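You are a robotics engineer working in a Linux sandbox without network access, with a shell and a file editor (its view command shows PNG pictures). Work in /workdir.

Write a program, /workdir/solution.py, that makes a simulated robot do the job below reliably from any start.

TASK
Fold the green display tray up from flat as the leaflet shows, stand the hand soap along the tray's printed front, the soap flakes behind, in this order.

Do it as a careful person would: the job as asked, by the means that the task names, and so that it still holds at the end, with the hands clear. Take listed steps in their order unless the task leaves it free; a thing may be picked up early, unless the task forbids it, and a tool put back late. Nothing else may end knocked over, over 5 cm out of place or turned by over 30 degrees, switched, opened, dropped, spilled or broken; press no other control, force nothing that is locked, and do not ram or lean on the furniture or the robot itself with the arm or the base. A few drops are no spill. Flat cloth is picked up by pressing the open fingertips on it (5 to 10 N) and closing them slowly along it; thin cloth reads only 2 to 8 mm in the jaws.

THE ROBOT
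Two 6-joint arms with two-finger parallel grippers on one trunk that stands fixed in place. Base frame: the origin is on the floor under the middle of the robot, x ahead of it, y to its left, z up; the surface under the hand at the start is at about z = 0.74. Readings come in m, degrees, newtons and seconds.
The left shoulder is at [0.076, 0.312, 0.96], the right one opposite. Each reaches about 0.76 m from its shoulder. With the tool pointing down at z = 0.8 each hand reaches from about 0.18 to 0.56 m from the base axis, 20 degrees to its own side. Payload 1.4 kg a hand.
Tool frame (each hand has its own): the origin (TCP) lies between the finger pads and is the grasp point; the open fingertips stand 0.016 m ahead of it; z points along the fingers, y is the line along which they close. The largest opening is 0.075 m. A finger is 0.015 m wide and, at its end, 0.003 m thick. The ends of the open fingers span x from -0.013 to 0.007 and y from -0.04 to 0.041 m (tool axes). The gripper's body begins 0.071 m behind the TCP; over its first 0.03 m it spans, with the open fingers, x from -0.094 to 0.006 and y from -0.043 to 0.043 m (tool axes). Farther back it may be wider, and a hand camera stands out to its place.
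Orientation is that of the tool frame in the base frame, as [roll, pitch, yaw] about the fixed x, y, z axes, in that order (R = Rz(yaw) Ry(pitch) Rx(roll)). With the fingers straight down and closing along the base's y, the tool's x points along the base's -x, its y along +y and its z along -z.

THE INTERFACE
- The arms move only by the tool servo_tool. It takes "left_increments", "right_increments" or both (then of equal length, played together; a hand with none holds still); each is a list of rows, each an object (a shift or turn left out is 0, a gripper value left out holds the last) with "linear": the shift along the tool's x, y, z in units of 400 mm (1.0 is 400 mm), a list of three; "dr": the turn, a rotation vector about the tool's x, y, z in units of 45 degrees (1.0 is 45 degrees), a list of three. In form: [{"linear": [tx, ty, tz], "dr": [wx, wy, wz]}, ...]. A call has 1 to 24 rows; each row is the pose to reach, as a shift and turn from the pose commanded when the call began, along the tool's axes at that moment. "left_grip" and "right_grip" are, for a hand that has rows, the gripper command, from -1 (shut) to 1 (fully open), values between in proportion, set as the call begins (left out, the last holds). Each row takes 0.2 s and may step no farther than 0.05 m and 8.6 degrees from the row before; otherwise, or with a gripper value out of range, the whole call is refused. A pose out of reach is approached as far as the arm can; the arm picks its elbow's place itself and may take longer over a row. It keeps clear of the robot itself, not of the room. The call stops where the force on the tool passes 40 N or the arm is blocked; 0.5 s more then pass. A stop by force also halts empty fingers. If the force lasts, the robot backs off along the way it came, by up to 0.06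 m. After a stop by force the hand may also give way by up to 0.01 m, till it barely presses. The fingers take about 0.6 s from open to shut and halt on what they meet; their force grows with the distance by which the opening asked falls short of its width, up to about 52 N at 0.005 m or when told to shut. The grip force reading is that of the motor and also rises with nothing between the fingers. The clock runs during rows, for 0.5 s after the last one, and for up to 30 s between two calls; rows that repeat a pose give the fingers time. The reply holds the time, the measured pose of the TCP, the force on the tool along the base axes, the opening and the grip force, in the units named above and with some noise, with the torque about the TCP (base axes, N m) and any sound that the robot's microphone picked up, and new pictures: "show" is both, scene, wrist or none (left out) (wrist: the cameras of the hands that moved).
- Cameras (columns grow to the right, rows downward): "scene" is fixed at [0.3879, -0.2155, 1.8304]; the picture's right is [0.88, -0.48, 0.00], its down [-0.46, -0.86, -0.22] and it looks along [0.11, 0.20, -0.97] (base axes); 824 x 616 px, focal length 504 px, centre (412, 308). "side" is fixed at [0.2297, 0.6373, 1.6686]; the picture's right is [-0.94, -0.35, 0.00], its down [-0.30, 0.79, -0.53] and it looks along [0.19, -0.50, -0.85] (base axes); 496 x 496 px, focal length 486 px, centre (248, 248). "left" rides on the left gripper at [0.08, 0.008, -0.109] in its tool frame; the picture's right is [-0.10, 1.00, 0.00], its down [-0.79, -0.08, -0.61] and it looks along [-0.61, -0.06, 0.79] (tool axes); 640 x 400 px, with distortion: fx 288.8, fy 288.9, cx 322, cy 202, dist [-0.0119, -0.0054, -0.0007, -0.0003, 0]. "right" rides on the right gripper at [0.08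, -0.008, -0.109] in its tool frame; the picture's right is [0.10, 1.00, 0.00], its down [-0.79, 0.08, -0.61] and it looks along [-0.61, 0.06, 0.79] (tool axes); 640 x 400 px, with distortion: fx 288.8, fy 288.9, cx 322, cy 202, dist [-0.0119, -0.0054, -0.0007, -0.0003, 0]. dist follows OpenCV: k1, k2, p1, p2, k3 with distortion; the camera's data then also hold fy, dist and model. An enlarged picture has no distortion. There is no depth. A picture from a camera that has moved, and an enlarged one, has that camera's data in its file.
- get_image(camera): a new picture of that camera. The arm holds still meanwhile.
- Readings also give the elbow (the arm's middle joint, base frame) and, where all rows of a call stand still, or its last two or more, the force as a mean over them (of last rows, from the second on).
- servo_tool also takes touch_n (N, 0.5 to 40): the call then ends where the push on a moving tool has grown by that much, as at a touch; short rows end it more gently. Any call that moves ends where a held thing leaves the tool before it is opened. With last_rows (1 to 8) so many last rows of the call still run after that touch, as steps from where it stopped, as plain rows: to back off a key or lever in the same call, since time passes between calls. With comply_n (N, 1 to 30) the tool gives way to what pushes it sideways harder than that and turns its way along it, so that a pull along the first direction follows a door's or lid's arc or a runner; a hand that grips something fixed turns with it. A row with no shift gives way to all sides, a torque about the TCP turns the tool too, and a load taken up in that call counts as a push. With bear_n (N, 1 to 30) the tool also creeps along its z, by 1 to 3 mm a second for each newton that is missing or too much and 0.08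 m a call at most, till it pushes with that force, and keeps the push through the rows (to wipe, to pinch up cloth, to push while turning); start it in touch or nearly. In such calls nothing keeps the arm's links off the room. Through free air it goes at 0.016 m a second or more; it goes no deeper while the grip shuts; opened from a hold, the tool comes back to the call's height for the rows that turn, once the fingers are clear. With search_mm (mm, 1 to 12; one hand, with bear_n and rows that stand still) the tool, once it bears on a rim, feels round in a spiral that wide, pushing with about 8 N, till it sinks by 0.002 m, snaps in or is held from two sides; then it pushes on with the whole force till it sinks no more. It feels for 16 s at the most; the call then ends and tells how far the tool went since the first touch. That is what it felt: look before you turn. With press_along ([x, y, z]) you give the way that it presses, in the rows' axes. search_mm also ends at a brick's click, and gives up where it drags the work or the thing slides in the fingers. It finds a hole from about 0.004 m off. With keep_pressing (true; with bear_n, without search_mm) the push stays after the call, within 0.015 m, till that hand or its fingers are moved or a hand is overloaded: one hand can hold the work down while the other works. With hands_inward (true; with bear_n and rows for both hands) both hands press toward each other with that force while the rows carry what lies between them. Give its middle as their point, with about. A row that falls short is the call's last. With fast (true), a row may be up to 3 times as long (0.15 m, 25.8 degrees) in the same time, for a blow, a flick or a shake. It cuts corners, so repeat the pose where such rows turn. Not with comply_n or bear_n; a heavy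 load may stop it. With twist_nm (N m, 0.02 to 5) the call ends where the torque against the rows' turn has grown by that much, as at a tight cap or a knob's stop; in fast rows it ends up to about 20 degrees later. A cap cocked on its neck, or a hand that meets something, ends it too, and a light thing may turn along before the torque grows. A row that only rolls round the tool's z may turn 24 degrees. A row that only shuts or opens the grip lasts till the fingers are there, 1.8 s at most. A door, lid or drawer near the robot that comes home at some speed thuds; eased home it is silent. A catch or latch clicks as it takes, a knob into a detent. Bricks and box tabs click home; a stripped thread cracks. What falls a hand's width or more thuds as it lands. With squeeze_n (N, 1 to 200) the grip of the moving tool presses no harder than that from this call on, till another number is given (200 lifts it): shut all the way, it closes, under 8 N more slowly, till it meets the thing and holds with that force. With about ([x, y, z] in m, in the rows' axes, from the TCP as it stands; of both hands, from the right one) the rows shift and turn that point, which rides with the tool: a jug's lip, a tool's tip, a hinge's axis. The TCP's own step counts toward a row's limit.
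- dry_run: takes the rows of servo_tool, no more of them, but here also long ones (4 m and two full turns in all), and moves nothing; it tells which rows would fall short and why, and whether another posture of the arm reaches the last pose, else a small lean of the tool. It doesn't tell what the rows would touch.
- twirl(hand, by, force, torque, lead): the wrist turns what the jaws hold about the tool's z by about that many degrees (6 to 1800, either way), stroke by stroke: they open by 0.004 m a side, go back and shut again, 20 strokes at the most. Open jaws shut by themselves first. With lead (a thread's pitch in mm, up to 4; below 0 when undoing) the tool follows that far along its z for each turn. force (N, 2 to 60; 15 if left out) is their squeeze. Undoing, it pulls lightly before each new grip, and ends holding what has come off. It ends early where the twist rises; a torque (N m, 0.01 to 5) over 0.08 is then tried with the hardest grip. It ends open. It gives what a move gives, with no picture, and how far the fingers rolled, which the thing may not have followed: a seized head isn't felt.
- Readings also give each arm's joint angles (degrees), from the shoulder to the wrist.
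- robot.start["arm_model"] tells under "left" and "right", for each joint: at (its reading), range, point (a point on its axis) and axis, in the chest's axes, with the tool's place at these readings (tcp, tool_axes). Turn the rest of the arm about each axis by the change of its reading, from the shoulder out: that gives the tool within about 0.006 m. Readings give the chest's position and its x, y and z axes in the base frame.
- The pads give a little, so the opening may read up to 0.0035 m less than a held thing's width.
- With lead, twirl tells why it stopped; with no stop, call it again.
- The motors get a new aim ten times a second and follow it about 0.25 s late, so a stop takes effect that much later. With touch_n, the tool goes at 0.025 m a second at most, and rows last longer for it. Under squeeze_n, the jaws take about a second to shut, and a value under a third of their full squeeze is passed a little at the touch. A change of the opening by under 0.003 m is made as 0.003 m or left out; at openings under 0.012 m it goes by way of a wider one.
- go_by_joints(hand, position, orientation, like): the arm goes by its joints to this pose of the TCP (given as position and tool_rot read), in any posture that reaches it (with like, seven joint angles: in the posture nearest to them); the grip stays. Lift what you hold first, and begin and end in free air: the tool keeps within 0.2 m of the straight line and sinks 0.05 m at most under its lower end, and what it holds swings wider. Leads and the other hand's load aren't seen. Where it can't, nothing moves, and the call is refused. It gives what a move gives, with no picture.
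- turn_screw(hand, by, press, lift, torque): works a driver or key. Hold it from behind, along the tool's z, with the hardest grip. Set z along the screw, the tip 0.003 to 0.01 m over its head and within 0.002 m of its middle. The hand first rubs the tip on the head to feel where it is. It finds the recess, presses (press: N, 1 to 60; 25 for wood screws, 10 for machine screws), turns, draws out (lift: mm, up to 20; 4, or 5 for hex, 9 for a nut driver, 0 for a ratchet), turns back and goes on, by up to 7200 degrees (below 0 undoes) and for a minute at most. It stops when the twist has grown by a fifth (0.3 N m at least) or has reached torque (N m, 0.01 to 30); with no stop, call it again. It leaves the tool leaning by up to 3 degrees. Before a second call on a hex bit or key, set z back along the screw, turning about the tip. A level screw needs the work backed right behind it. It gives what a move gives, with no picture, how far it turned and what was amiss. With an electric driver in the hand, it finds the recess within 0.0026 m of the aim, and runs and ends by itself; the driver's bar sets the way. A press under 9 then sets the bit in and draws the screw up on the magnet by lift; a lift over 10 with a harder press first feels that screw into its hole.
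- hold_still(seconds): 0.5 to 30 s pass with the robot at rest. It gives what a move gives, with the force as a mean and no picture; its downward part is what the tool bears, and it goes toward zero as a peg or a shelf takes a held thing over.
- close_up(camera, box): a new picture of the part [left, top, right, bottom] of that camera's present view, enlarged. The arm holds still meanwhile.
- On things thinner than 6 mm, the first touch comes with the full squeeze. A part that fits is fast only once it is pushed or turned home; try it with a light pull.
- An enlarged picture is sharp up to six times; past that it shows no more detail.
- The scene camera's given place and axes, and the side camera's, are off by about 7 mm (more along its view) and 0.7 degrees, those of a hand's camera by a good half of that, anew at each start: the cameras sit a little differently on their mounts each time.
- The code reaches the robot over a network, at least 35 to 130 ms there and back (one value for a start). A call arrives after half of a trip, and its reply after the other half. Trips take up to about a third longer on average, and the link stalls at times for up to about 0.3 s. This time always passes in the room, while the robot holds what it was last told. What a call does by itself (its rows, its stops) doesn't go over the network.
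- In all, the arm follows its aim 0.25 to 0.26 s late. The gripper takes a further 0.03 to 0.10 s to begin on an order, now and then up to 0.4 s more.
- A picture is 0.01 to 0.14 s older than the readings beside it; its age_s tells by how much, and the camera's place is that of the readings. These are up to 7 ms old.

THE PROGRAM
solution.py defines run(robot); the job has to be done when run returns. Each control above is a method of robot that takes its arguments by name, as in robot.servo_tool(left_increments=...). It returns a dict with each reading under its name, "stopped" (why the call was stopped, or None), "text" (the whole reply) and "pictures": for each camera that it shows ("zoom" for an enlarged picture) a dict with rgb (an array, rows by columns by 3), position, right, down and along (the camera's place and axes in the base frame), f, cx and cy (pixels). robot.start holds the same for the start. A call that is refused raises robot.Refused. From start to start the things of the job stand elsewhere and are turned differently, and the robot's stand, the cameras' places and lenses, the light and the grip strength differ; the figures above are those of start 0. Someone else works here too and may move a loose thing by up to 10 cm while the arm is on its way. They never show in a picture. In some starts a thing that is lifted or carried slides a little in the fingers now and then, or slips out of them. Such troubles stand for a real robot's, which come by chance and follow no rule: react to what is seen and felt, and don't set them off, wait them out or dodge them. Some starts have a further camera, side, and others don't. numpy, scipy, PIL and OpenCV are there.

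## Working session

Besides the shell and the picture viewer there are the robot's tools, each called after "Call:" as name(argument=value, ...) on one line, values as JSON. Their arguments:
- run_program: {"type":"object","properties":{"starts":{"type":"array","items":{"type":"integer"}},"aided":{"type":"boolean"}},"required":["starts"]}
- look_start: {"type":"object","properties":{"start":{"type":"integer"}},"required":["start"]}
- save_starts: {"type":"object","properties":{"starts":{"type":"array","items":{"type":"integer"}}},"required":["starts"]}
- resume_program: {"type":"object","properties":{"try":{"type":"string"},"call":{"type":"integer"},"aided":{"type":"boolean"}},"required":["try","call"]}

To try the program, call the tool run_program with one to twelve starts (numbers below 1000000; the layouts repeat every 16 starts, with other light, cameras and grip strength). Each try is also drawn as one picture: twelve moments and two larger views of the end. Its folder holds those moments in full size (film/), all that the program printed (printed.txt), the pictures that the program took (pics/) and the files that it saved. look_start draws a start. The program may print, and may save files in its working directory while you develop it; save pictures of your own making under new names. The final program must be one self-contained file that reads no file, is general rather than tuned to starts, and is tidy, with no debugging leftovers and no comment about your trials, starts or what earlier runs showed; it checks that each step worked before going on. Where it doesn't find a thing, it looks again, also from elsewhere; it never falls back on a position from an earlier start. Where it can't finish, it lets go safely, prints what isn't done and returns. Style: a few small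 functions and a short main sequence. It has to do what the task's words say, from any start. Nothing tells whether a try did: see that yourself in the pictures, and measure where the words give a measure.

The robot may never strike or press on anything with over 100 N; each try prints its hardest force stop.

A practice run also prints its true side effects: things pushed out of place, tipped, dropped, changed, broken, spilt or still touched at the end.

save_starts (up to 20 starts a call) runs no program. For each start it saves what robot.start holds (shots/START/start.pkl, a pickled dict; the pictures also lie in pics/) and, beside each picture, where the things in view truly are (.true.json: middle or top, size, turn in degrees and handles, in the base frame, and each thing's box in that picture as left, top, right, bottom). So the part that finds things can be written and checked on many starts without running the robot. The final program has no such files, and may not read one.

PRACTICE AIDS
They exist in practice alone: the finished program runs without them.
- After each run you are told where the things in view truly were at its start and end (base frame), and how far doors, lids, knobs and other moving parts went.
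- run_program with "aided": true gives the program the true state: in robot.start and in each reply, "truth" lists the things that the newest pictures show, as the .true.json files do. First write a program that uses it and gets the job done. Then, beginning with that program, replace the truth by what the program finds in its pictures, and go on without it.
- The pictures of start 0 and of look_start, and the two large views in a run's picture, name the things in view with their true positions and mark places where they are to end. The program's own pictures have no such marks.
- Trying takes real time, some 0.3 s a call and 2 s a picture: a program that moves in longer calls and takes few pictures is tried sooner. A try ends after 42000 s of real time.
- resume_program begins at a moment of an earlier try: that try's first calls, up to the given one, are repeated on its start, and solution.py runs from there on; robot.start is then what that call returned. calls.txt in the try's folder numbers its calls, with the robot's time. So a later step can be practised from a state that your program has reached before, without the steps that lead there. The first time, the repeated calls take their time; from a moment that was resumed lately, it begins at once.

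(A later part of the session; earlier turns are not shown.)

```bash
cd /workdir && cat src/h_fold.py
```

```text
# ---------------------------------------------------------------- making room

def wall_place(world, yaw):
    """Where a long wall is raised with the tray turned so: near, but with both creases well on the table."""
    return np.array([max(0.37, world.edge + 0.022 + HALF_WIDTH * cosd(yaw) + 0.06 * abs(sind(yaw))), 0, yaw])


def end_place(world):
    return np.array([max(0.38, world.edge + 0.075), 0, 0])


def free_of_work(world, route):
    """How far each spot of the table is from where the tray goes along a route and the hands work on it."""
    tray, taken = world.tray, np.zeros(GRID.shape[:2], np.uint8)
    outline = apply(inv(tray.T), tray.corners()) * (1.15, 1.08, 1)
    places = [tray.place, *route]
    areas = [np.vstack([apply(on_table(*(a + (b - a) * s)), outline) for s in (k / 4, k / 4 + 0.25)])
             for a, b in zip(places, places[1:]) for k in range(4)]
    areas += [apply(on_table(*place), cuboid((-0.19, 0.19), (-0.2, 0.2), [0])) for place in route]
    areas += [apply(on_table(*route[-1]), np.r_[cuboid((-0.12, 0.15), (-0.45, 0.45), [0]), cuboid([0.22], (-0.33, 0.33), [0])])]
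    for area in areas:
        cv2.fillConvexPoly(taken, cv2.convexHull(np.c_[cells(area)[::-1]].astype(np.int32)), 1)
    return depth_in(1 - taken)


def standing_walls(tray):
    return [side for side in (-1, 1) if tray['wall', side] > 60]


def ready(world, *route):
    """Make room for the work at some places; tells whether the tray stands at the first, else moves it there."""
    tray, free = world.tray, free_of_work(world, route)
    while in_the_way := [box for box in world.boxes if free[cells(box.corners())].min() == 0]:
        if not any(move_aside(world, box, free - 0.01) for box in sorted(in_the_way, key=lambda box: box.T[0, 3])):
            raise Trouble('the boxes cannot be moved out of the way')
    if (np.abs(tray.place - route[0]) < ((0.015, 0.025, 4) if len(route) == 1 else (0.02, 0.025, 8))).all():
        return True
    if standing_walls(tray):
        pull_by_wall(world, route[0])
    else:
        drag(world, route[0])


def approach(world, arm, T, grip):
    arm.go(T, grip=grip)
    peek(world, [arm], world.tray)


def pin(arm, T, force):
    arm.settle(raised(T, 0.015), 0.002)
    arm.glide(T, (T, -force * Z), pace=(0.005, 6))


def unpin(arm, height):
    T = arm.target
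    arm.glide((T, 0), (raised(T, height), 0))


def drag(world, goal):
    """Press two fingertips on the flat blank and slide it to a goal; this cannot turn it."""
    tray, sides = world.tray, sorted(SIGNS, key=lambda side: -side * (world.tray.place[2] + goal[2]))
    for pitch, side in itertools.product((0, 10, 20), sides):
        arm, touch = world.arms[side], astride(pose(rot(Z, 90), (-0.02, 0.04 * side, 0)), 1, 0, CARD, 0, 0, pitch)
        if can_reach(arm, [tray.T @ touch, raised(tray.T @ touch, 0.08), on_table(*goal) @ touch]):
            break
    else:
        raise Trouble('the tray is out of reach')
    arm.other.travel(ASIDE)
    approach(world, arm, raised(tray.T @ touch, 0.08), grip=OPEN)
    pin(arm, tray.T @ touch, 12)
    pull = (on_table(*goal) - tray.T)[:3, 3]
    arm.glide(on_table(*goal) @ touch, push=-12 * Z + 5.5 * pull / max(np.linalg.norm(pull), 0.02), pace=(0.01, 4))
    tray.place = goal.copy()
    unpin(arm, 0.06)


# ---------------------------------------------------------------- the long walls

PIN = -0.0085   # how far outward of a crease the card is pinned while that crease is bent


def sprung_back(angle):
    """The angle at which a crease comes to rest after it was bent this far."""
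    return 0.7 * (angle - 13)


def stroke(arm, hinge, way, span, top):
    """Pin the card with one fingertip, catch the flap's edge with the other and rock the hand to bend the crease."""
    gap, inward = span + 0.005, -4 * hinge[:3, 0]

    def at(lean, width=gap, x=PIN):
        return astride(hinge, way, x, 0, lean, -width / 2)

    level = at(-2, OPEN, -0.012)
    arm.glide(raised(level, 0.012), grip=OPEN)
    arm.settle(within=0.002)
    arm.contact = np.array([0, -way * 0.018, TIP])
    arm.glide(level, (level, -6 * Z), pace=(0.004, 6))
    arm.glide(at((-2, -2.7, -1.4)[arm.slips % 3]), hold=4, grip=gap, squeeze_n=30)
    arm.glide(push=inward - 26 * Z)
    arm.glide(hold=5, grip=0.04, squeeze_n=17)
    arm.glide(at(top / 4), (at(top / 2), inward - 22 * Z), (at(top), inward - 18 * Z), pace=(0.02, 2))
    arm.slips = arm.slips + 1 if arm.width < 0.042 else 0
    arm.robot.hold_still(seconds=5)
    arm.glide(at(8, OPEN, -0.012), push=-14 * Z, pace=(0.02, 4), grip=OPEN, squeeze_n=200)
    arm.glide((level, -3 * Z), (raised(level, 0.012), 0))
    arm.contact = TIP * Z


def most_lean(arm, at, limit):
    """The largest lean, up to a limit of either sign, for which the arm reaches at(lean) clear of the trunk."""
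    return next((lean for lean in np.linspace(limit, 0, 11) if can_reach(arm, [at(lean)])), 0)


def wall_hinge(arm, side):
    """Where an arm works on a wall's crease, in the tray frame, and the way that keeps its camera outside."""
    return pose(np.c_[side * X, side * Y, Z], (side * HALF_WIDTH, 0.06 * arm.side, CARD)), arm.side * side


def grip_wall(arm, hinge, way, angle, lean):
    """Slip a finger under a wall that has begun to rise and shut the hand on its faces; tells at what radius."""
    edge = WALL * np.array([cosd(angle), sind(angle)])
    depth = min(0.018, edge[1] / cosd(lean))
    x, z = edge + depth * np.array([sind(lean), -cosd(lean)])
    near = min(0.03, depth * cosd(angle - lean) / sind(angle - lean) + 0.008)
    under = astride(hinge, way, x + 0.012, z, lean, 0.025)
    arm.glide(under @ pose(p=-(depth + 0.012) * Z), grip=0.05)
    arm.settle(within=0.002)
    arm.glide(under, pace=(0.008, 6))
    arm.glide(astride(hinge, way, x + 0.002, z, lean, near / 2), grip=near, hold=2)
    arm.glide(hold=4, grip=0, squeeze_n=45)
    if not 0.001 < arm.width < 0.005:
        raise Trouble('a wall was not gripped')
    return WALL - depth


def let_wall_go(arm):
    arm.glide(arm.T, push=0, grip=0.05, squeeze_n=200, hold=2)
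    arm.glide(arm.target @ pose(p=-0.04 * Z))


def pull_by_wall(world, goal):
    """Pinch a standing wall and slide and turn the tray to a goal."""
    tray, sides = world.tray, sorted(SIGNS, key=lambda side: -side * (world.tray.place[2] + goal[2]))
    for side, wall in itertools.product(sides, standing_walls(tray)):
        arm = world.arms[side]
        frame, way = wall_hinge(arm, wall)
        hold = astride(frame, way, 0, WALL - 0.018)
        if can_reach(arm, [tray.T @ hold, raised(tray.T @ hold, 0.06), on_table(*goal) @ hold]):
            break
    else:
        raise Trouble('the tray is out of reach')
    arm.other.travel(ASIDE)
    approach(world, arm, raised(tray.T @ hold, 0.06), grip=OPEN)
    grip_wall(arm, tray.T @ frame, way, tray['wall', wall], 0)
    arm.glide(tray.T @ hold, on_table(*goal) @ hold, push=-2 * Z, pace=(0.01, 4))
    tray.place = goal.copy()
    let_wall_go(arm)


def wall_is_up(tray, side):
    return tray['wall', side] > (70 if max(tray['ear', side, end] for end in SIGNS) > EAR_IN else 78)


def rocking_room(arm, tray, side):
    """How far a hand can rock inward over a wall's crease."""
    frame, way = wall_hinge(arm, side)
    if arm.solve(astride(tray.T @ frame, way, -0.009, 0.012, -2, -OPEN / 2), NEUTRAL, 80)[1] > 0.001:
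        return 0
    return most_lean(arm, lambda lean: astride(tray.T @ frame, way, PIN, 0, lean, -WALL / 2), 45)


def raise_wall(world):
    """Bend the handier long wall up till a finger fits under it; then pinch it and roll it well past upright."""
    tray = world.tray
    place = wall_place(world, np.copysign(30 + 250 * max(world.edge - 0.26, 0), tray.place[2]))  # aslant, for room to lean
    first = [] if standing_walls(tray) else [wall_place(world, tray.place[2])]
    if not ready(world, *first, place, end_place(world)):
        return
    arm = world.arms[np.sign(place[2])]
    side = max((side for side in (-1, 1) if not wall_is_up(tray, side)),
               key=lambda side: max(tray['wall', side], 10) + min(rocking_room(arm, tray, side), 40))
    angle, (frame, way) = tray['wall', side], wall_hinge(arm, side)
    out = most_lean(arm, lambda lean: astride(tray.T @ frame, way, 0.065, 0.03, lean, 0.025), -20)
    arm.other.travel(ASIDE)
    approach(world, arm, astride(tray.T @ frame, way, 0.02, 0.075), grip=OPEN)
    top = rocking_room(arm, tray, side)
    if angle - out < (50 if sprung_back(angle + top) > angle + 4 else 40):
        tray.hoped = {('wall', side): max(sprung_back(angle + top), angle + 4)}
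        return stroke(arm, tray.T @ frame, way, WALL, top)
    tray.hoped, out = {('wall', side): 84}, max(out, min(0, angle - 55))
    radius = grip_wall(arm, tray.T @ frame, way, angle, out)

    def at(lean):
        return astride(tray.T @ frame, way, -radius * sind(lean), radius * cosd(lean), lean)

    arm.glide(at(out), push=-4 * Z, hold=3)
    tray.place = place
    top = most_lean(arm, at, 50 if angle < 65 else 55)
    arm.glide(at(out), push=-2 * Z)
    arm.glide(*map(at, np.linspace(out, top, 9)), push=-9 * Z, pace=(0.01, 7))
    arm.robot.hold_still(seconds=15)
    arm.glide(*map(at, np.linspace(top, -3, 9)), push=-3 * Z)
    let_wall_go(arm)


# ---------------------------------------------------------------- the ears and the ends

EAR_IN = 65     # degrees from which an ear counts as folded


def end_frame(tray, end, across, along=HALF_LENGTH, z=0.0):
    return tray.T @ pose(np.c_[end * Y, -end * X, Z], (across, end * along, z))


def hold_floor(world, end, back, force):
    """Pin the floor with the other hand's shut fingers, `back` from the middle and leaning away from an end."""
    def at(z):
        return astride(end_frame(world.tray, end, -0.02, -back), end, 0, z, 25)

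    arm = world.arms[-end]
    arm.other.travel(ASIDE)
    approach(world, arm, at(0.09), grip=0)
    pin(arm, at(CARD), force)
    return arm


def fold_ear(world, arm, side, end):
    """Sweep an ear inward with one finger and pinch it flat against its wall."""
    tray = world.tray

    def at(x, y, z=0.026, width=0.045):
        hinge = tray.T @ pose(np.c_[side * X, side * Y, Z], (side * HALF_WIDTH, end * y, 0))
        return astride(hinge, side * end, WALL * cosd(tray['wall', side]) + x, z, 0, -width / 2, 38)

    arm.go(at(0.022, 0.15, 0.065), 0.1 if abs(arm.T[1, 3] - tray.place[1]) < 0.2 else CLEAR, grip=0.045)
    arm.settle(within=0.003)
    out, tray.hoped['ear', side, end] = WALL * cosd(tray['wall', side]), 88
    arm.glide(at(0.022, 0.15), at(-0.012, 0.15), at(-0.027, 0.132), at(-0.03, 0.105), at(-0.024, 0.072), pace=(0.01, 6))
    arm.glide(at(-out, 0.072, width=0), hold=5, grip=0, squeeze_n=25)
    note('  ear', arm.width)
    pinched = arm.width
    arm.glide(at(-out - 0.068, 0.072, width=0.068), grip=0.068, squeeze_n=200, pace=(0.012, 6))
    arm.glide(raised(arm.target, 0.05))
    if pinched < 0.005:
        raise Trouble('an ear was missed')


def fold_ears(world, end):
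    if ready(world, end_place(world)):
        holder = hold_floor(world, end, 0.045, 13)
        for side in SIGNS[::-1]:
            if world.tray['ear', side, end] < EAR_IN:
                fold_ear(world, holder.other, side, end)
        unpin(holder, 0.07)


def close_end(world, end):
    """Crease an end flap till a finger fits under it; then roll it over the ears and lock it."""
    tray, arm = world.tray, world.arms[end]
    if not ready(world, end_place(world)):
        return
    holder = hold_floor(world, end, 0.01, 16)
    if tray.faces()[1 + FLAPS.index(('inner', end)), :, 2].max() < TABLE + 0.012:
        hinge = end_frame(tray, end, -0.003, INNER_HINGE, CARD)
        arm.go(astride(hinge, end, 0.02, 0.04), grip=OPEN)
        top = most_lean(arm, lambda lean: astride(hinge, end, PIN, 0, lean, -WALL / 2), 40)
        tray.hoped = {('inner', end): sprung_back(tray['inner', end] + top)}
        stroke(arm, hinge, end, FLAP_END - INNER_HINGE, top)
        unpin(holder, 0.07)
    else:
        tray.hoped = {(crease, end): 90 for crease in ('outer', 'top', 'inner')}
        tray.hoped |= {flap: 89 for side in SIGNS for flap in (('wall', side), ('ear', side, end))}
        tray.pressed.discard(end)
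        tray.clicks.pop(end, None)
        arm.clicks = holder.clicks = 0
        curled = tray['outer', end] > 30 and tray['top', end] + tray['inner', end] > 50
        (shove_end if curled else roll_end)(arm, tray, end)
        lock_end(holder, tray, end)


def finger_at(tray, end, x, z, lean, across=38, push=(0, 0), width=0):
    """A hand leaning outward with its lower fingertip at millimetres from an end's lower crease, and its push."""
    hinge = end_frame(tray, end, across / 1000)
    return astride(hinge, end, x / 1000, z / 1000, -lean, width / 2000, -across / 5), hinge[:3, :3] @ (push[0], 0, push[1])


def roll_end(arm, tray, end):
    """Plough under an end flap, carry it up and over, and stay pressing on its top."""
    def through(*points, pace):
        arm.glide(*[finger_at(tray, end, *point) for point in points], pace=(pace, 6))

    arm.go(finger_at(tray, end, 128, 30, 44, 0)[0], grip=0)
    arm.settle(within=0.002)
    through((125, 3, 44, 0, (0, -1.5)), (96, 3, 44, 0, (-3, -1.5)), pace=0.008)
    through((91, 25, 44, 0, (-1, 0)), (73, 52, 46, 12), (41, 72, 54, 25), (3, 80, 65, 38, (-2, 0)), pace=0.01)
    through((-12, 76, 72, 38, (-4, -2)), (-19, 66, 72, 38, (-4, -7)), (-15, 54, 72, 38, (-3, -16)), pace=0.005)


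def shove_end(arm, tray, end):
    """Push a flap that has sprung back curled upright with one finger, and stay pressing on its top with the other."""
    def at(x, z, lean, push=(0, 0)):
        return finger_at(tray, end, x, z, lean, 38, push, 36)

    arm.go(at(95, 35, 55)[0], grip=0.036)
    arm.settle(within=0.002)
    arm.glide(at(45, 30, 62), at(15, 37, 68, (-2, 0)), at(1, 37, 68, (-3, 0)), pace=(0.008, 6))
    arm.glide(at(1, 22, 68, (-3, -12)), pace=(0.005, 6))


def lock_end(arm, tray, end):
    """Pinch the inner wall to the outer, little by little, till its tabs find their slots; the other hand presses them home."""
    hinge, presser = end_frame(tray, end, -0.02), arm.other

    def at(x, z, width, lean=0):
        return astride(hinge, end, x / 1000, z / 1000, lean, width / 2000, 35)

    def press(force):
        presser.glide(finger_at(tray, end, -13, 54, 72, 38, (-3, -force)), hold=2)

    def tuck():
        arm.glide(at(20, 85, 54, 12), pace=(0.015, 6), grip=0.054)
        arm.settle(within=0.002)
        arm.glide(at(20, 50, 54, 4), at(19, 32, 54), pace=(0.008, 6))
        for x, z, width in ((6, 26, 39), (3, 18, 30), (2, 14, 23), (1.5, 12, 18)):
            arm.glide(at(x, z, width), grip=width / 1000, pace=(0.004, 6), hold=2)
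            if arm.lag[2] > 0.016:
                arm.glide((arm.target, -8 * Z), (arm.target, 0))
        note('  pinch', (1000 * arm.lag).round(), arm.width)
        return arm.width < 0.021 and arm.lag[2] < 0.02

    unpin(arm, 0.07)
    arm.glide(at(-15, 100, 54, 14), pace=(0.015, 6), grip=0.054)
    presser.glide(push=hinge[:3, :3] @ (-3, 0, -10))
    if presser.lag[2] < -0.018 or not (tuck() or tuck()):
        raise Trouble('an end was not tucked in')
    if presser.width > 0.005:
        presser.glide(finger_at(tray, end, 20, 45, 72, width=36), finger_at(tray, end, 20, 70, 72))
        presser.glide(finger_at(tray, end, -13, 68, 72), grip=0, hold=3)
    press(7)
    for force, width in itertools.product((16, 22), np.arange(12.2, 5, -0.8)):
        arm.glide(at(1.5, 12, 10), grip=width / 1000, hold=4)
        press(force)
        arm.glide(grip=0.017, hold=1)
        if arm.clicks + presser.clicks:
            break
    press(22)
    tray.clicks[end] = arm.clicks + presser.clicks
    note('  lock', force, round(width, 1), tray.clicks[end])
    presser.glide(finger_at(tray, end, -13, 62, 72), finger_at(tray, end, 10, 80, 65), finger_at(tray, end, 70, 110, 45))
    arm.glide(at(20, 16, 75), grip=OPEN, squeeze_n=200, hold=2)
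    arm.glide(at(20, 85, 75, 8))


def press_home(world, end):
    """Press on the inner edge of a closed end's top, so that its tabs go all the way in."""
    def at(z):
        return astride(end_frame(tray, end, 0, HALF_LENGTH - 0.0055) @ pose(rot(Z, -90)), 1, 0, z)

    tray, arm = world.tray, world.arms[end]
    if ready(world, end_place(world)):
        approach(world, arm, at(0.13), grip=OPEN)
        arm.glide(at(0.08), grip=0)
        pin(arm, at(WALL + 0.004), 24)
        unpin(arm, 0.05)
        tray.pressed.add(end)
```

Call:
run_program(starts=[62,64,65,66,68,69,70,72,74,78,52,54], aided=true)

```text
start 62: the program ran to its end; ended at 2522 s after 1073 calls; force stops 0; side effects: none; picture: runs/097_start62/film.png
truly, at the start (base frame, m): green display tray middle [0.359, 0.011, 0.741], turned -83.0 degrees; hand soap box middle [0.284, 0.316, 0.78], turned 111.0 degrees; hand soap box middle [0.41, 0.311, 0.78], turned 145.0 degrees; hand soap box middle [0.567, 0.06, 0.78], turned -123.0 degrees; soap flakes box middle [0.417, -0.349, 0.802], turned 19.0 degrees; soap flakes box middle [0.512, -0.206, 0.802], turned -102.0 degrees; green display tray right front ear middle [0.29, -0.131, 0.741], turned to 0.0 degrees (shut 90.0, open 0.0); green display tray right outer wall middle [0.376, -0.123, 0.741], turned to 0.0 degrees (shut 90.0, open 0.0); green display tray right wall top middle [0.38, -0.152, 0.741], turned to 0.0 degrees (shut 90.0, open 0.0); green display tray right inner wall middle [0.384, -0.181, 0.741], turned to 0.0 degrees (shut 90.0, open 0.0); green display tray left wall top middle [0.337, 0.175, 0.741], turned to 0.0 degrees (shut 90.0, open 0.0); green display tray left outer wall middle [0.341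, 0.145, 0.741], turned to 0.0 degrees (shut 90.0, open 0.0); green display tray left inner wall middle [0.334, 0.204, 0.741], turned to 0.0 degrees (shut 90.0, open 0.0); green display tray left front ear middle [0.256, 0.131, 0.741], turned to 0.0 degrees (shut 90.0, open 0.0); green display tray front wall middle [0.271, 0.0, 0.741], turned to 0.0 degrees (shut 90.0, open 0.0); green display tray right back ear middle [0.462, -0.109, 0.741], turned to 0.0 degrees (shut 90.0, open 0.0)
truly, at the end (base frame, m): green display tray middle [0.403, -0.004, 0.741], turned -88.0 degrees; hand soap box middle [0.367, 0.058, 0.783], turned -88.0 degrees; hand soap box middle [0.37, -0.007, 0.783], turned 92.0 degrees; hand soap box middle [0.373, -0.072, 0.783], turned 92.0 degrees; soap flakes box middle [0.432, 0.049, 0.805], turned 90.0 degrees; soap flakes box middle [0.435, -0.053, 0.805], turned -89.0 degrees; green display tray right wall top middle [0.406, -0.109, 0.794], turned to 93.6 degrees (shut 90.0, open 0.0); green display tray left wall top middle [0.4, 0.101, 0.794], turned to 89.1 degrees (shut 90.0, open 0.0); green display tray right front ear middle [0.371, -0.11, 0.767], turned to 89.5 degrees (shut 90.0, open 0.0); green display tray right outer wall middle [0.406, -0.112, 0.768], turned to 89.5 degrees (shut 90.0, open 0.0); green display tray right inner wall middle [0.406, -0.105, 0.768], turned to 85.6 degrees (shut 90.0, open 0.0); green display tray left outer wall middle [0.4, 0.105, 0.768], turned to 89.5 degrees (shut 90.0, open 0.0); green display tray left front ear middle [0.365, 0.1, 0.767], turned to 89.5 degrees (shut 90.0, open 0.0); green display tray left inner wall middle [0.4, 0.098, 0.768], turned to 90.1 degrees (shut 90.0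, open 0.0); green display tray right back ear middle [0.44, -0.108, 0.767], turned to 89.5 degrees (shut 90.0, open 0.0); green display tray left back ear middle [0.435, 0.102, 0.767], turned to 89.5 degrees (shut 90.0, open 0.0)
truly, parts that move: green display tray right front ear turns from 90 (shut) to 0 (open) degrees: 0 at the start, -4.3 to 172 on the way, 89.5 at the end; green display tray right outer wall turns from 90 (shut) to 0 (open) degrees: 0 at the start, -0.1 to 89.8 on the way, 89.5 at the end; green display tray right wall top turns from 90 (shut) to 0 (open) degrees: 0 at the start, 0 to 97.9 on the way, 93.6 at the end; green display tray right inner wall turns from 90 (shut) to 0 (open) degrees: 0 at the start, 0 to 107.7 on the way, 85.6 at the end; green display tray left wall top turns from 90 (shut) to 0 (open) degrees: 0 at the start, -0.7 to 90.5 on the way, 89.1 at the end; green display tray left outer wall turns from 90 (shut) to 0 (open) degrees: 0 at the start, -1.9 to 90.8 on the way, 89.5 at the end; green display tray left inner wall turns from 90 (shut) to 0 (open) degrees: 0 at the start, 0 to 127.3 on the way, 90.1 at the end; green display tray left front ear turns from 90 (shut) to 0 (open) degrees: 0 at the start, -4.3 to 172 on the way, 89.5 at the end
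The tray is folded and filled.

start 64: the program ran to its end; ended at 1836 s after 832 calls; force stops 0; side effects: none; picture: runs/097_start64/film.png
truly, at the start (base frame, m): green display tray middle [0.485, 0.008, 0.741], turned -120.0 degrees; hand soap box middle [0.682, 0.291, 0.78], turned 11.0 degrees; hand soap box middle [0.484, 0.297, 0.78], turned -78.0 degrees; hand soap box middle [0.463, 0.451, 0.78], turned 28.0 degrees; soap flakes box middle [0.411, -0.279, 0.802], turned 106.0 degrees; soap flakes box middle [0.633, -0.306, 0.802], turned 153.0 degrees; green display tray right front ear middle [0.344, -0.063, 0.741], turned to 0.0 degrees (shut 90.0, open 0.0); green display tray right inner wall middle [0.389, -0.16, 0.741], turned to 0.0 degrees (shut 90.0, open 0.0); green display tray right wall top middle [0.403, -0.135, 0.741], turned to 0.0 degrees (shut 90.0, open 0.0); green display tray right outer wall middle [0.418, -0.109, 0.741], turned to 0.0 degrees (shut 90.0, open 0.0); green display tray right back ear middle [0.495, -0.15, 0.741], turned to 0.0 degrees (shut 90.0, open 0.0); green display tray front wall middle [0.409, 0.052, 0.741], turned to 0.0 degrees (shut 90.0, open 0.0); green display tray back wall middle [0.562, -0.036, 0.741], turned to 0.0 degrees (shut 90.0, open 0.0); green display tray left front ear middle [0.476, 0.166, 0.741], turned to 0.0 degrees (shut 90.0, open 0.0); green display tray left outer wall middle [0.552, 0.125, 0.741], turned to 0.0 degrees (shut 90.0, open 0.0); green display tray left wall top middle [0.567, 0.151, 0.741], turned to 0.0 degrees (shut 90.0, open 0.0)
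truly, at the end (base frame, m): green display tray middle [0.428, -0.01, 0.741], turned -95.0 degrees; hand soap box middle [0.391, -0.074, 0.783], turned -94.0 degrees; hand soap box middle [0.4, 0.058, 0.783], turned 86.0 degrees; hand soap box middle [0.394, -0.009, 0.783], turned -95.0 degrees; soap flakes box middle [0.459, 0.038, 0.805], turned 85.0 degrees; soap flakes box middle [0.451, -0.063, 0.805], turned -95.0 degrees; green display tray right wall top middle [0.42, -0.115, 0.794], turned to 94.9 degrees (shut 90.0, open 0.0); green display tray left wall top middle [0.437, 0.095, 0.794], turned to 93.4 degrees (shut 90.0, open 0.0); green display tray left front ear middle [0.402, 0.097, 0.767], turned to 89.5 degrees (shut 90.0, open 0.0); green display tray right outer wall middle [0.42, -0.118, 0.768], turned to 89.5 degrees (shut 90.0, open 0.0); green display tray left outer wall middle [0.437, 0.098, 0.768], turned to 89.5 degrees (shut 90.0, open 0.0); green display tray right front ear middle [0.385, -0.112, 0.767], turned to 89.5 degrees (shut 90.0, open 0.0); green display tray right inner wall middle [0.42, -0.111, 0.768], turned to 84.3 degrees (shut 90.0, open 0.0); green display tray left inner wall middle [0.436, 0.091, 0.768], turned to 85.8 degrees (shut 90.0, open 0.0); green display tray right back ear middle [0.454, -0.118, 0.767], turned to 89.5 degrees (shut 90.0, open 0.0); green display tray left back ear middle [0.471, 0.092, 0.767], turned to 89.5 degrees (shut 90.0, open 0.0)
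truly, parts that move: green display tray right front ear turns from 90 (shut) to 0 (open) degrees: 0 at the start, -5 to 172 on the way, 89.5 at the end; green display tray right inner wall turns from 90 (shut) to 0 (open) degrees: 0 at the start, -0.3 to 97.4 on the way, 84.3 at the end; green display tray right wall top turns from 90 (shut) to 0 (open) degrees: 0 at the start, 0 to 98.2 on the way, 94.9 at the end; green display tray right outer wall turns from 90 (shut) to 0 (open) degrees: 0 at the start, -0.1 to 89.9 on the way, 89.5 at the end; green display tray right back ear turns from 90 (shut) to 0 (open) degrees: 0 at the start, -8.5 to 172 on the way, 89.5 at the end; green display tray front wall turns from 90 (shut) to 0 (open) degrees: 0 at the start, 0 to 138.2 on the way, 89.4 at the end; green display tray back wall turns from 90 (shut) to 0 (open) degrees: 0 at the start, 0 to 140.5 on the way, 89.4 at the end; green display tray left front ear turns from 90 (shut) to 0 (open) degrees: 0 at the start, -5 to 172 on the way, 89.5 at the end
The tray is folded and filled.

start 65: the program ran to its end; ended at 1999 s after 894 calls; force stops 0; side effects: none; picture: runs/097_start65/film.png
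truly, at the start (base frame, m): green display tray middle [0.293, 0.048, 0.741], turned -138.0 degrees; hand soap box middle [0.245, 0.416, 0.78], turned -104.0 degrees; hand soap box middle [0.329, 0.279, 0.78], turned -4.0 degrees; hand soap box middle [0.534, 0.371, 0.78], turned 176.0 degrees; soap flakes box middle [0.224, -0.219, 0.802], turned -6.0 degrees; soap flakes box middle [0.421, -0.243, 0.802], turned -35.0 degrees; green display tray right back ear middle [0.254, -0.105, 0.741], turned to 0.0 degrees (shut 90.0, open 0.0); green display tray back wall middle [0.353, -0.017, 0.741], turned to 0.0 degrees (shut 90.0, open 0.0); green display tray right outer wall middle [0.193, -0.043, 0.741], turned to 0.0 degrees (shut 90.0, open 0.0); green display tray right wall top middle [0.171, -0.063, 0.741], turned to 0.0 degrees (shut 90.0, open 0.0); green display tray right inner wall middle [0.15, -0.083, 0.741], turned to 0.0 degrees (shut 90.0, open 0.0); green display tray left back ear middle [0.449, 0.073, 0.741], turned to 0.0 degrees (shut 90.0, open 0.0); green display tray front wall middle [0.234, 0.113, 0.741], turned to 0.0 degrees (shut 90.0, open 0.0); green display tray left outer wall middle [0.393, 0.139, 0.741], turned to 0.0 degrees (shut 90.0, open 0.0); green display tray left wall top middle [0.415, 0.159, 0.741], turned to 0.0 degrees (shut 90.0, open 0.0); green display tray left front ear middle [0.332, 0.201, 0.741], turned to 0.0 degrees (shut 90.0, open 0.0)
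truly, at the end (base frame, m): green display tray middle [0.379, -0.002, 0.741], turned -94.0 degrees; hand soap box middle [0.347, -0.002, 0.783], turned 86.0 degrees; hand soap box middle [0.342, -0.064, 0.783], turned -94.0 degrees; hand soap box middle [0.351, 0.062, 0.783], turned 85.0 degrees; soap flakes box middle [0.404, -0.051, 0.805], turned 85.0 degrees; soap flakes box middle [0.41, 0.046, 0.805], turned 86.0 degrees; green display tray right wall top middle [0.371, -0.107, 0.795], turned to 88.7 degrees (shut 90.0, open 0.0); green display tray left wall top middle [0.388, 0.103, 0.795], turned to 88.2 degrees (shut 90.0, open 0.0); green display tray left front ear middle [0.353, 0.105, 0.767], turned to 89.5 degrees (shut 90.0, open 0.0); green display tray left outer wall middle [0.388, 0.106, 0.768], turned to 89.5 degrees (shut 90.0, open 0.0); green display tray right outer wall middle [0.371, -0.11, 0.768], turned to 89.5 degrees (shut 90.0, open 0.0); green display tray left inner wall middle [0.387, 0.099, 0.769], turned to 91.0 degrees (shut 90.0, open 0.0); green display tray right inner wall middle [0.372, -0.103, 0.769], turned to 90.5 degrees (shut 90.0, open 0.0); green display tray right back ear middle [0.406, -0.11, 0.767], turned to 89.5 degrees (shut 90.0, open 0.0); green display tray left back ear middle [0.422, 0.1, 0.767], turned to 89.5 degrees (shut 90.0, open 0.0); green display tray front wall middle [0.318, 0.003, 0.768], turned to 89.4 degrees (shut 90.0, open 0.0)
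truly, parts that move: green display tray right back ear turns from 90 (shut) to 0 (open) degrees: 0 at the start, -6.7 to 165.3 on the way, 89.5 at the end; green display tray back wall turns from 90 (shut) to 0 (open) degrees: 0 at the start, 0 to 139.4 on the way, 89.4 at the end; green display tray right outer wall turns from 90 (shut) to 0 (open) degrees: 0 at the start, -0.3 to 90.5 on the way, 89.5 at the end; green display tray right wall top turns from 90 (shut) to 0 (open) degrees: 0 at the start, -0.1 to 90 on the way, 88.7 at the end; green display tray right inner wall turns from 90 (shut) to 0 (open) degrees: 0 at the start, 0 to 136.3 on the way, 90.5 at the end; green display tray left back ear turns from 90 (shut) to 0 (open) degrees: 0 at the start, -6.7 to 172 on the way, 89.5 at the end; green display tray front wall turns from 90 (shut) to 0 (open) degrees: 0 at the start, 0 to 138.4 on the way, 89.4 at the end; green display tray left outer wall turns from 90 (shut) to 0 (open) degrees: 0 at the start, -0.1 to 90.5 on the way, 89.5 at the end
The tray is folded and filled.

start 66: the program ran to its end; ended at 1777 s after 779 calls; force stops 0; side effects: none; picture: runs/097_start66/film.png
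truly, at the start (base frame, m): green display tray middle [0.398, -0.09, 0.741], turned -134.0 degrees; hand soap box middle [0.374, 0.274, 0.78], turned -84.0 degrees; hand soap box middle [0.575, 0.324, 0.78], turned 49.0 degrees; hand soap box middle [0.267, 0.352, 0.78], turned -133.0 degrees; soap flakes box middle [0.313, -0.49, 0.802], turned 79.0 degrees; soap flakes box middle [0.432, -0.392, 0.802], turned -40.0 degrees; green display tray right wall top middle [0.283, -0.208, 0.741], turned to 0.0 degrees (shut 90.0, open 0.0); green display tray right outer wall middle [0.304, -0.187, 0.741], turned to 0.0 degrees (shut 90.0, open 0.0); green display tray right back ear middle [0.369, -0.245, 0.741], turned to 0.0 degrees (shut 90.0, open 0.0); green display tray right inner wall middle [0.263, -0.229, 0.741], turned to 0.0 degrees (shut 90.0, open 0.0); green display tray right front ear middle [0.244, -0.124, 0.741], turned to 0.0 degrees (shut 90.0, open 0.0); green display tray back wall middle [0.462, -0.151, 0.741], turned to 0.0 degrees (shut 90.0, open 0.0); green display tray front wall middle [0.335, -0.029, 0.741], turned to 0.0 degrees (shut 90.0, open 0.0); green display tray left back ear middle [0.552, -0.055, 0.741], turned to 0.0 degrees (shut 90.0, open 0.0); green display tray left outer wall middle [0.492, 0.007, 0.741], turned to 0.0 degrees (shut 90.0, open 0.0); green display tray left front ear middle [0.428, 0.065, 0.741], turned to 0.0 degrees (shut 90.0, open 0.0)
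truly, at the end (base frame, m): green display tray middle [0.382, -0.01, 0.741], turned -90.0 degrees; hand soap box middle [0.348, -0.012, 0.783], turned 90.0 degrees; hand soap box middle [0.352, -0.078, 0.783], turned -90.0 degrees; hand soap box middle [0.348, 0.054, 0.783], turned 90.0 degrees; soap flakes box middle [0.411, -0.061, 0.805], turned 89.0 degrees; soap flakes box middle [0.41, 0.041, 0.805], turned 89.0 degrees; green display tray right wall top middle [0.382, -0.115, 0.794], turned to 94.9 degrees (shut 90.0, open 0.0); green display tray left wall top middle [0.381, 0.095, 0.795], turned to 87.1 degrees (shut 90.0, open 0.0); green display tray right front ear middle [0.348, -0.116, 0.767], turned to 89.5 degrees (shut 90.0, open 0.0); green display tray right outer wall middle [0.382, -0.119, 0.768], turned to 89.5 degrees (shut 90.0, open 0.0); green display tray right inner wall middle [0.382, -0.112, 0.768], turned to 84.3 degrees (shut 90.0, open 0.0); green display tray left outer wall middle [0.381, 0.098, 0.768], turned to 89.5 degrees (shut 90.0, open 0.0); green display tray left front ear middle [0.347, 0.095, 0.767], turned to 89.5 degrees (shut 90.0, open 0.0); green display tray left inner wall middle [0.381, 0.091, 0.769], turned to 92.1 degrees (shut 90.0, open 0.0); green display tray right back ear middle [0.417, -0.115, 0.767], turned to 89.5 degrees (shut 90.0, open 0.0); green display tray left back ear middle [0.416, 0.095, 0.767], turned to 89.5 degrees (shut 90.0, open 0.0)
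truly, parts that move: green display tray right wall top turns from 90 (shut) to 0 (open) degrees: 0 at the start, -0.1 to 98.2 on the way, 94.9 at the end; green display tray right outer wall turns from 90 (shut) to 0 (open) degrees: 0 at the start, -0.1 to 90.1 on the way, 89.5 at the end; green display tray right back ear turns from 90 (shut) to 0 (open) degrees: 0 at the start, -7.8 to 162.5 on the way, 89.5 at the end; green display tray right inner wall turns from 90 (shut) to 0 (open) degrees: 0 at the start, 0 to 95.8 on the way, 84.3 at the end; green display tray right front ear turns from 90 (shut) to 0 (open) degrees: 0 at the start, -6.2 to 162.9 on the way, 89.5 at the end; green display tray back wall turns from 90 (shut) to 0 (open) degrees: 0 at the start, 0 to 140.2 on the way, 89.4 at the end; green display tray front wall turns from 90 (shut) to 0 (open) degrees: 0 at the start, 0 to 139 on the way, 90.1 at the end; green display tray left back ear turns from 90 (shut) to 0 (open) degrees: 0 at the start, -7.8 to 171.9 on the way, 89.5 at the end
The tray is folded and filled.

start 68: the program ran to its end; ended at 2056 s after 913 calls; force stops 0; side effects: none; picture: runs/097_start68/film.png
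truly, at the start (base frame, m): green display tray middle [0.468, 0.003, 0.741], turned -97.0 degrees; hand soap box middle [0.301, 0.236, 0.78], turned 67.0 degrees; hand soap box middle [0.482, 0.288, 0.78], turned 35.0 degrees; hand soap box middle [0.284, 0.132, 0.78], turned 69.0 degrees; soap flakes box middle [0.365, -0.47, 0.802], turned -25.0 degrees; soap flakes box middle [0.481, -0.441, 0.802], turned -108.0 degrees; green display tray front wall middle [0.38, 0.014, 0.741], turned to 0.0 degrees (shut 90.0, open 0.0); green display tray right front ear middle [0.365, -0.117, 0.741], turned to 0.0 degrees (shut 90.0, open 0.0); green display tray left front ear middle [0.399, 0.145, 0.741], turned to 0.0 degrees (shut 90.0, open 0.0); green display tray right inner wall middle [0.443, -0.19, 0.741], turned to 0.0 degrees (shut 90.0, open 0.0); green display tray right wall top middle [0.446, -0.161, 0.741], turned to 0.0 degrees (shut 90.0, open 0.0); green display tray right outer wall middle [0.45, -0.131, 0.741], turned to 0.0 degrees (shut 90.0, open 0.0); green display tray left outer wall middle [0.485, 0.137, 0.741], turned to 0.0 degrees (shut 90.0, open 0.0); green display tray left wall top middle [0.489, 0.166, 0.741], turned to 0.0 degrees (shut 90.0, open 0.0); green display tray left inner wall middle [0.493, 0.195, 0.741], turned to 0.0 degrees (shut 90.0, open 0.0); green display tray right back ear middle [0.537, -0.139, 0.741], turned to 0.0 degrees (shut 90.0, open 0.0)
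truly, at the end (base frame, m): green display tray middle [0.374, -0.017, 0.741], turned -91.0 degrees; hand soap box middle [0.339, -0.083, 0.783], turned -91.0 degrees; hand soap box middle [0.342, 0.046, 0.783], turned -92.0 degrees; hand soap box middle [0.341, -0.02, 0.783], turned -92.0 degrees; soap flakes box middle [0.399, -0.069, 0.805], turned 87.0 degrees; soap flakes box middle [0.4, 0.031, 0.805], turned -93.0 degrees; green display tray right wall top middle [0.371, -0.123, 0.794], turned to 94.9 degrees (shut 90.0, open 0.0); green display tray left wall top middle [0.376, 0.088, 0.795], turned to 87.7 degrees (shut 90.0, open 0.0); green display tray right front ear middle [0.337, -0.122, 0.767], turned to 89.5 degrees (shut 90.0, open 0.0); green display tray right outer wall middle [0.371, -0.126, 0.768], turned to 89.5 degrees (shut 90.0, open 0.0); green display tray right inner wall middle [0.371, -0.119, 0.768], turned to 84.4 degrees (shut 90.0, open 0.0); green display tray right back ear middle [0.406, -0.123, 0.767], turned to 89.5 degrees (shut 90.0, open 0.0); green display tray left front ear middle [0.342, 0.088, 0.767], turned to 89.5 degrees (shut 90.0, open 0.0); green display tray left outer wall middle [0.376, 0.091, 0.768], turned to 89.5 degrees (shut 90.0, open 0.0); green display tray left inner wall middle [0.376, 0.084, 0.769], turned to 91.5 degrees (shut 90.0, open 0.0); green display tray left back ear middle [0.411, 0.087, 0.767], turned to 89.5 degrees (shut 90.0, open 0.0)
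truly, parts that move: green display tray front wall turns from 90 (shut) to 0 (open) degrees: 0 at the start, 0 to 137.6 on the way, 90 at the end; green display tray right front ear turns from 90 (shut) to 0 (open) degrees: 0 at the start, -4 to 172 on the way, 89.5 at the end; green display tray left front ear turns from 90 (shut) to 0 (open) degrees: 0 at the start, -4 to 172 on the way, 89.5 at the end; green display tray right inner wall turns from 90 (shut) to 0 (open) degrees: 0 at the start, 0 to 88.3 on the way, 84.4 at the end; green display tray right wall top turns from 90 (shut) to 0 (open) degrees: 0 at the start, 0 to 98.1 on the way, 94.9 at the end; green display tray right outer wall turns from 90 (shut) to 0 (open) degrees: 0 at the start, -0.1 to 89.6 on the way, 89.5 at the end; green display tray left outer wall turns from 90 (shut) to 0 (open) degrees: 0 at the start, -0.1 to 91 on the way, 89.5 at the end; green display tray left wall top turns from 90 (shut) to 0 (open) degrees: 0 at the start, -2.5 to 89.2 on the way, 87.7 at the end
The tray is folded and filled.

start 69: the program ran to its end; ended at 2176 s after 997 calls; force stops 0; side effects: none; picture: runs/097_start69/film.png
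truly, at the start (base frame, m): green display tray middle [0.484, 0.096, 0.741], turned -94.0 degrees; hand soap box middle [0.556, 0.491, 0.78], turned -2.0 degrees; hand soap box middle [0.672, 0.39, 0.78], turned 81.0 degrees; hand soap box middle [0.625, 0.278, 0.78], turned 4.0 degrees; soap flakes box middle [0.449, -0.255, 0.802], turned -98.0 degrees; soap flakes box middle [0.698, -0.194, 0.802], turned 97.0 degrees; green display tray right front ear middle [0.387, -0.029, 0.741], turned to 0.0 degrees (shut 90.0, open 0.0); green display tray right inner wall middle [0.469, -0.097, 0.741], turned to 0.0 degrees (shut 90.0, open 0.0); green display tray right wall top middle [0.471, -0.068, 0.741], turned to 0.0 degrees (shut 90.0, open 0.0); green display tray right outer wall middle [0.473, -0.038, 0.741], turned to 0.0 degrees (shut 90.0, open 0.0); green display tray front wall middle [0.396, 0.103, 0.741], turned to 0.0 degrees (shut 90.0, open 0.0); green display tray right back ear middle [0.56, -0.042, 0.741], turned to 0.0 degrees (shut 90.0, open 0.0); green display tray back wall middle [0.572, 0.089, 0.741], turned to 0.0 degrees (shut 90.0, open 0.0); green display tray left front ear middle [0.408, 0.235, 0.741], turned to 0.0 degrees (shut 90.0, open 0.0); green display tray left inner wall middle [0.499, 0.29, 0.741], turned to 0.0 degrees (shut 90.0, open 0.0); green display tray left outer wall middle [0.495, 0.231, 0.741], turned to 0.0 degrees (shut 90.0, open 0.0)
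truly, at the end (base frame, m): green display tray middle [0.417, -0.005, 0.741], turned -91.0 degrees; hand soap box middle [0.385, -0.008, 0.783], turned -91.0 degrees; hand soap box middle [0.383, -0.072, 0.783], turned -92.0 degrees; hand soap box middle [0.385, 0.057, 0.783], turned -91.0 degrees; soap flakes box middle [0.447, 0.045, 0.805], turned -92.0 degrees; soap flakes box middle [0.445, -0.054, 0.805], turned 88.0 degrees; green display tray right wall top middle [0.415, -0.11, 0.794], turned to 93.6 degrees (shut 90.0, open 0.0); green display tray left wall top middle [0.42, 0.1, 0.794], turned to 92.7 degrees (shut 90.0, open 0.0); green display tray right outer wall middle [0.415, -0.113, 0.768], turned to 89.5 degrees (shut 90.0, open 0.0); green display tray right front ear middle [0.381, -0.109, 0.767], turned to 89.5 degrees (shut 90.0, open 0.0); green display tray right inner wall middle [0.415, -0.106, 0.768], turned to 85.6 degrees (shut 90.0, open 0.0); green display tray left front ear middle [0.385, 0.101, 0.767], turned to 89.5 degrees (shut 90.0, open 0.0); green display tray left outer wall middle [0.42, 0.104, 0.768], turned to 89.5 degrees (shut 90.0, open 0.0); green display tray left inner wall middle [0.419, 0.096, 0.768], turned to 86.6 degrees (shut 90.0, open 0.0); green display tray right back ear middle [0.45, -0.111, 0.767], turned to 89.5 degrees (shut 90.0, open 0.0); green display tray left back ear middle [0.454, 0.099, 0.767], turned to 89.5 degrees (shut 90.0, open 0.0)
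truly, parts that move: green display tray right front ear turns from 90 (shut) to 0 (open) degrees: 0 at the start, -4.9 to 172 on the way, 89.5 at the end; green display tray right inner wall turns from 90 (shut) to 0 (open) degrees: 0 at the start, -0.2 to 108 on the way, 85.6 at the end; green display tray right wall top turns from 90 (shut) to 0 (open) degrees: 0 at the start, 0 to 98 on the way, 93.6 at the end; green display tray right outer wall turns from 90 (shut) to 0 (open) degrees: 0 at the start, -0.1 to 89.7 on the way, 89.5 at the end; green display tray front wall turns from 90 (shut) to 0 (open) degrees: 0 at the start, 0 to 138.2 on the way, 90.1 at the end; green display tray right back ear turns from 90 (shut) to 0 (open) degrees: 0 at the start, -7 to 172 on the way, 89.5 at the end; green display tray back wall turns from 90 (shut) to 0 (open) degrees: 0 at the start, 0 to 139.8 on the way, 89.4 at the end; green display tray left front ear turns from 90 (shut) to 0 (open) degrees: 0 at the start, -4.9 to 172 on the way, 89.5 at the end
The tray is folded and filled.

start 70: the program ran to its end; ended at 1889 s after 827 calls; force stops 0; side effects: none; picture: runs/097_start70/film.png
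truly, at the start (base frame, m): green display tray middle [0.416, 0.005, 0.741], turned 102.0 degrees; hand soap box middle [0.399, 0.408, 0.78], turned -163.0 degrees; hand soap box middle [0.348, 0.308, 0.78], turned -81.0 degrees; hand soap box middle [0.601, 0.106, 0.78], turned 93.0 degrees; soap flakes box middle [0.311, -0.308, 0.802], turned -142.0 degrees; soap flakes box middle [0.439, -0.339, 0.802], turned 2.0 degrees; green display tray left back ear middle [0.358, -0.142, 0.741], turned to 0.0 degrees (shut 90.0, open 0.0); green display tray left wall top middle [0.45, -0.156, 0.741], turned to 0.0 degrees (shut 90.0, open 0.0); green display tray left inner wall middle [0.455, -0.185, 0.741], turned to 0.0 degrees (shut 90.0, open 0.0); green display tray left outer wall middle [0.444, -0.127, 0.741], turned to 0.0 degrees (shut 90.0, open 0.0); green display tray right back ear middle [0.305, 0.117, 0.741], turned to 0.0 degrees (shut 90.0, open 0.0); green display tray right outer wall middle [0.389, 0.137, 0.741], turned to 0.0 degrees (shut 90.0, open 0.0); green display tray right wall top middle [0.383, 0.167, 0.741], turned to 0.0 degrees (shut 90.0, open 0.0); green display tray right inner wall middle [0.377, 0.195, 0.741], turned to 0.0 degrees (shut 90.0, open 0.0); green display tray back wall middle [0.33, -0.013, 0.741], turned to 0.0 degrees (shut 90.0, open 0.0); green display tray left front ear middle [0.528, -0.107, 0.741], turned to 0.0 degrees (shut 90.0, open 0.0)
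truly, at the end (base frame, m): green display tray middle [0.381, -0.001, 0.741], turned 89.0 degrees; hand soap box middle [0.414, -0.069, 0.783], turned 89.0 degrees; hand soap box middle [0.414, -0.006, 0.783], turned 89.0 degrees; hand soap box middle [0.415, 0.063, 0.783], turned -90.0 degrees; soap flakes box middle [0.355, -0.049, 0.805], turned -91.0 degrees; soap flakes box middle [0.357, 0.051, 0.805], turned 89.0 degrees; green display tray left wall top middle [0.38, -0.106, 0.795], turned to 88.2 degrees (shut 90.0, open 0.0); green display tray right wall top middle [0.382, 0.104, 0.794], turned to 93.5 degrees (shut 90.0, open 0.0); green display tray left outer wall middle [0.38, -0.109, 0.768], turned to 89.5 degrees (shut 90.0, open 0.0); green display tray left back ear middle [0.345, -0.105, 0.767], turned to 89.5 degrees (shut 90.0, open 0.0); green display tray left inner wall middle [0.38, -0.102, 0.769], turned to 91.1 degrees (shut 90.0, open 0.0); green display tray right outer wall middle [0.382, 0.108, 0.768], turned to 89.5 degrees (shut 90.0, open 0.0); green display tray right back ear middle [0.348, 0.105, 0.767], turned to 89.5 degrees (shut 90.0, open 0.0); green display tray left front ear middle [0.414, -0.106, 0.767], turned to 89.5 degrees (shut 90.0, open 0.0); green display tray right inner wall middle [0.382, 0.101, 0.768], turned to 85.7 degrees (shut 90.0, open 0.0); green display tray right front ear middle [0.417, 0.104, 0.767], turned to 89.5 degrees (shut 90.0, open 0.0)
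truly, parts that move: green display tray left back ear turns from 90 (shut) to 0 (open) degrees: 0 at the start, -4.3 to 166.9 on the way, 89.5 at the end; green display tray left wall top turns from 90 (shut) to 0 (open) degrees: 0 at the start, -0.2 to 89.6 on the way, 88.2 at the end; green display tray left inner wall turns from 90 (shut) to 0 (open) degrees: 0 at the start, -0.2 to 129.2 on the way, 91.1 at the end; green display tray left outer wall turns from 90 (shut) to 0 (open) degrees: 0 at the start, -0.1 to 90.5 on the way, 89.5 at the end; green display tray right back ear turns from 90 (shut) to 0 (open) degrees: 0 at the start, -4.3 to 165.6 on the way, 89.5 at the end; green display tray right outer wall turns from 90 (shut) to 0 (open) degrees: 0 at the start, -0.1 to 90.4 on the way, 89.5 at the end; green display tray right wall top turns from 90 (shut) to 0 (open) degrees: 0 at the start, -0.9 to 95 on the way, 93.5 at the end; green display tray right inner wall turns from 90 (shut) to 0 (open) degrees: 0 at the start, -0.1 to 121.6 on the way, 85.7 at the end
The tray is folded and filled.

start 72: the program ran to its end; ended at 2041 s after 904 calls; force stops 0; side effects: none; picture: runs/097_start72/film.png
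truly, at the start (base frame, m): green display tray middle [0.489, -0.07, 0.741], turned 89.0 degrees; hand soap box middle [0.328, 0.37, 0.78], turned -32.0 degrees; hand soap box middle [0.494, 0.279, 0.78], turned -84.0 degrees; hand soap box middle [0.339, 0.166, 0.78], turned -36.0 degrees; soap flakes box middle [0.318, -0.257, 0.802], turned 5.0 degrees; soap flakes box middle [0.495, -0.41, 0.802], turned -109.0 degrees; green display tray left back ear middle [0.4, -0.2, 0.741], turned to 0.0 degrees (shut 90.0, open 0.0); green display tray right back ear middle [0.405, 0.064, 0.741], turned to 0.0 degrees (shut 90.0, open 0.0); green display tray back wall middle [0.401, -0.068, 0.741], turned to 0.0 degrees (shut 90.0, open 0.0); green display tray left outer wall middle [0.486, -0.204, 0.741], turned to 0.0 degrees (shut 90.0, open 0.0); green display tray left wall top middle [0.486, -0.234, 0.741], turned to 0.0 degrees (shut 90.0, open 0.0); green display tray right wall top middle [0.492, 0.095, 0.741], turned to 0.0 degrees (shut 90.0, open 0.0); green display tray left inner wall middle [0.485, -0.264, 0.741], turned to 0.0 degrees (shut 90.0, open 0.0); green display tray right outer wall middle [0.492, 0.065, 0.741], turned to 0.0 degrees (shut 90.0, open 0.0); green display tray right inner wall middle [0.493, 0.125, 0.741], turned to 0.0 degrees (shut 90.0, open 0.0); green display tray left front ear middle [0.573, -0.203, 0.741], turned to 0.0 degrees (shut 90.0, open 0.0)
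truly, at the end (base frame, m): green display tray middle [0.379, -0.026, 0.741], turned 85.0 degrees; hand soap box middle [0.412, -0.032, 0.783], turned -96.0 degrees; hand soap box middle [0.419, 0.034, 0.783], turned 84.0 degrees; hand soap box middle [0.407, -0.095, 0.783], turned -96.0 degrees; soap flakes box middle [0.349, -0.074, 0.805], turned 85.0 degrees; soap flakes box middle [0.363, 0.023, 0.805], turned -96.0 degrees; green display tray left wall top middle [0.37, -0.13, 0.795], turned to 88.5 degrees (shut 90.0, open 0.0); green display tray right wall top middle [0.389, 0.079, 0.795], turned to 88.2 degrees (shut 90.0, open 0.0); green display tray left outer wall middle [0.369, -0.134, 0.768], turned to 89.5 degrees (shut 90.0, open 0.0); green display tray left back ear middle [0.335, -0.127, 0.767], turned to 89.5 degrees (shut 90.0, open 0.0); green display tray left inner wall middle [0.37, -0.127, 0.769], turned to 90.7 degrees (shut 90.0, open 0.0); green display tray right back ear middle [0.355, 0.082, 0.767], turned to 89.5 degrees (shut 90.0, open 0.0); green display tray right outer wall middle [0.39, 0.082, 0.768], turned to 89.5 degrees (shut 90.0, open 0.0); green display tray right inner wall middle [0.389, 0.075, 0.769], turned to 91.0 degrees (shut 90.0, open 0.0); green display tray left front ear middle [0.404, -0.134, 0.767], turned to 89.5 degrees (shut 90.0, open 0.0); green display tray right front ear middle [0.424, 0.076, 0.767], turned to 89.5 degrees (shut 90.0, open 0.0)
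truly, parts that move: green display tray left back ear turns from 90 (shut) to 0 (open) degrees: 0 at the start, -3.7 to 172 on the way, 89.5 at the end; green display tray right back ear turns from 90 (shut) to 0 (open) degrees: 0 at the start, -3.7 to 172 on the way, 89.5 at the end; green display tray back wall turns from 90 (shut) to 0 (open) degrees: 0 at the start, 0 to 137.4 on the way, 89.4 at the end; green display tray left outer wall turns from 90 (shut) to 0 (open) degrees: 0 at the start, -0.1 to 90.5 on the way, 89.5 at the end; green display tray left wall top turns from 90 (shut) to 0 (open) degrees: 0 at the start, -0.1 to 89.9 on the way, 88.5 at the end; green display tray right wall top turns from 90 (shut) to 0 (open) degrees: 0 at the start, -1.1 to 89.6 on the way, 88.2 at the end; green display tray left inner wall turns from 90 (shut) to 0 (open) degrees: 0 at the start, 0 to 133.7 on the way, 90.7 at the end; green display tray right outer wall turns from 90 (shut) to 0 (open) degrees: 0 at the start, -0.1 to 90.4 on the way, 89.5 at the end
The tray is folded and filled.

start 74: the program ran to its end; ended at 1893 s after 839 calls; force stops 0; side effects: none; picture: runs/097_start74/film.png
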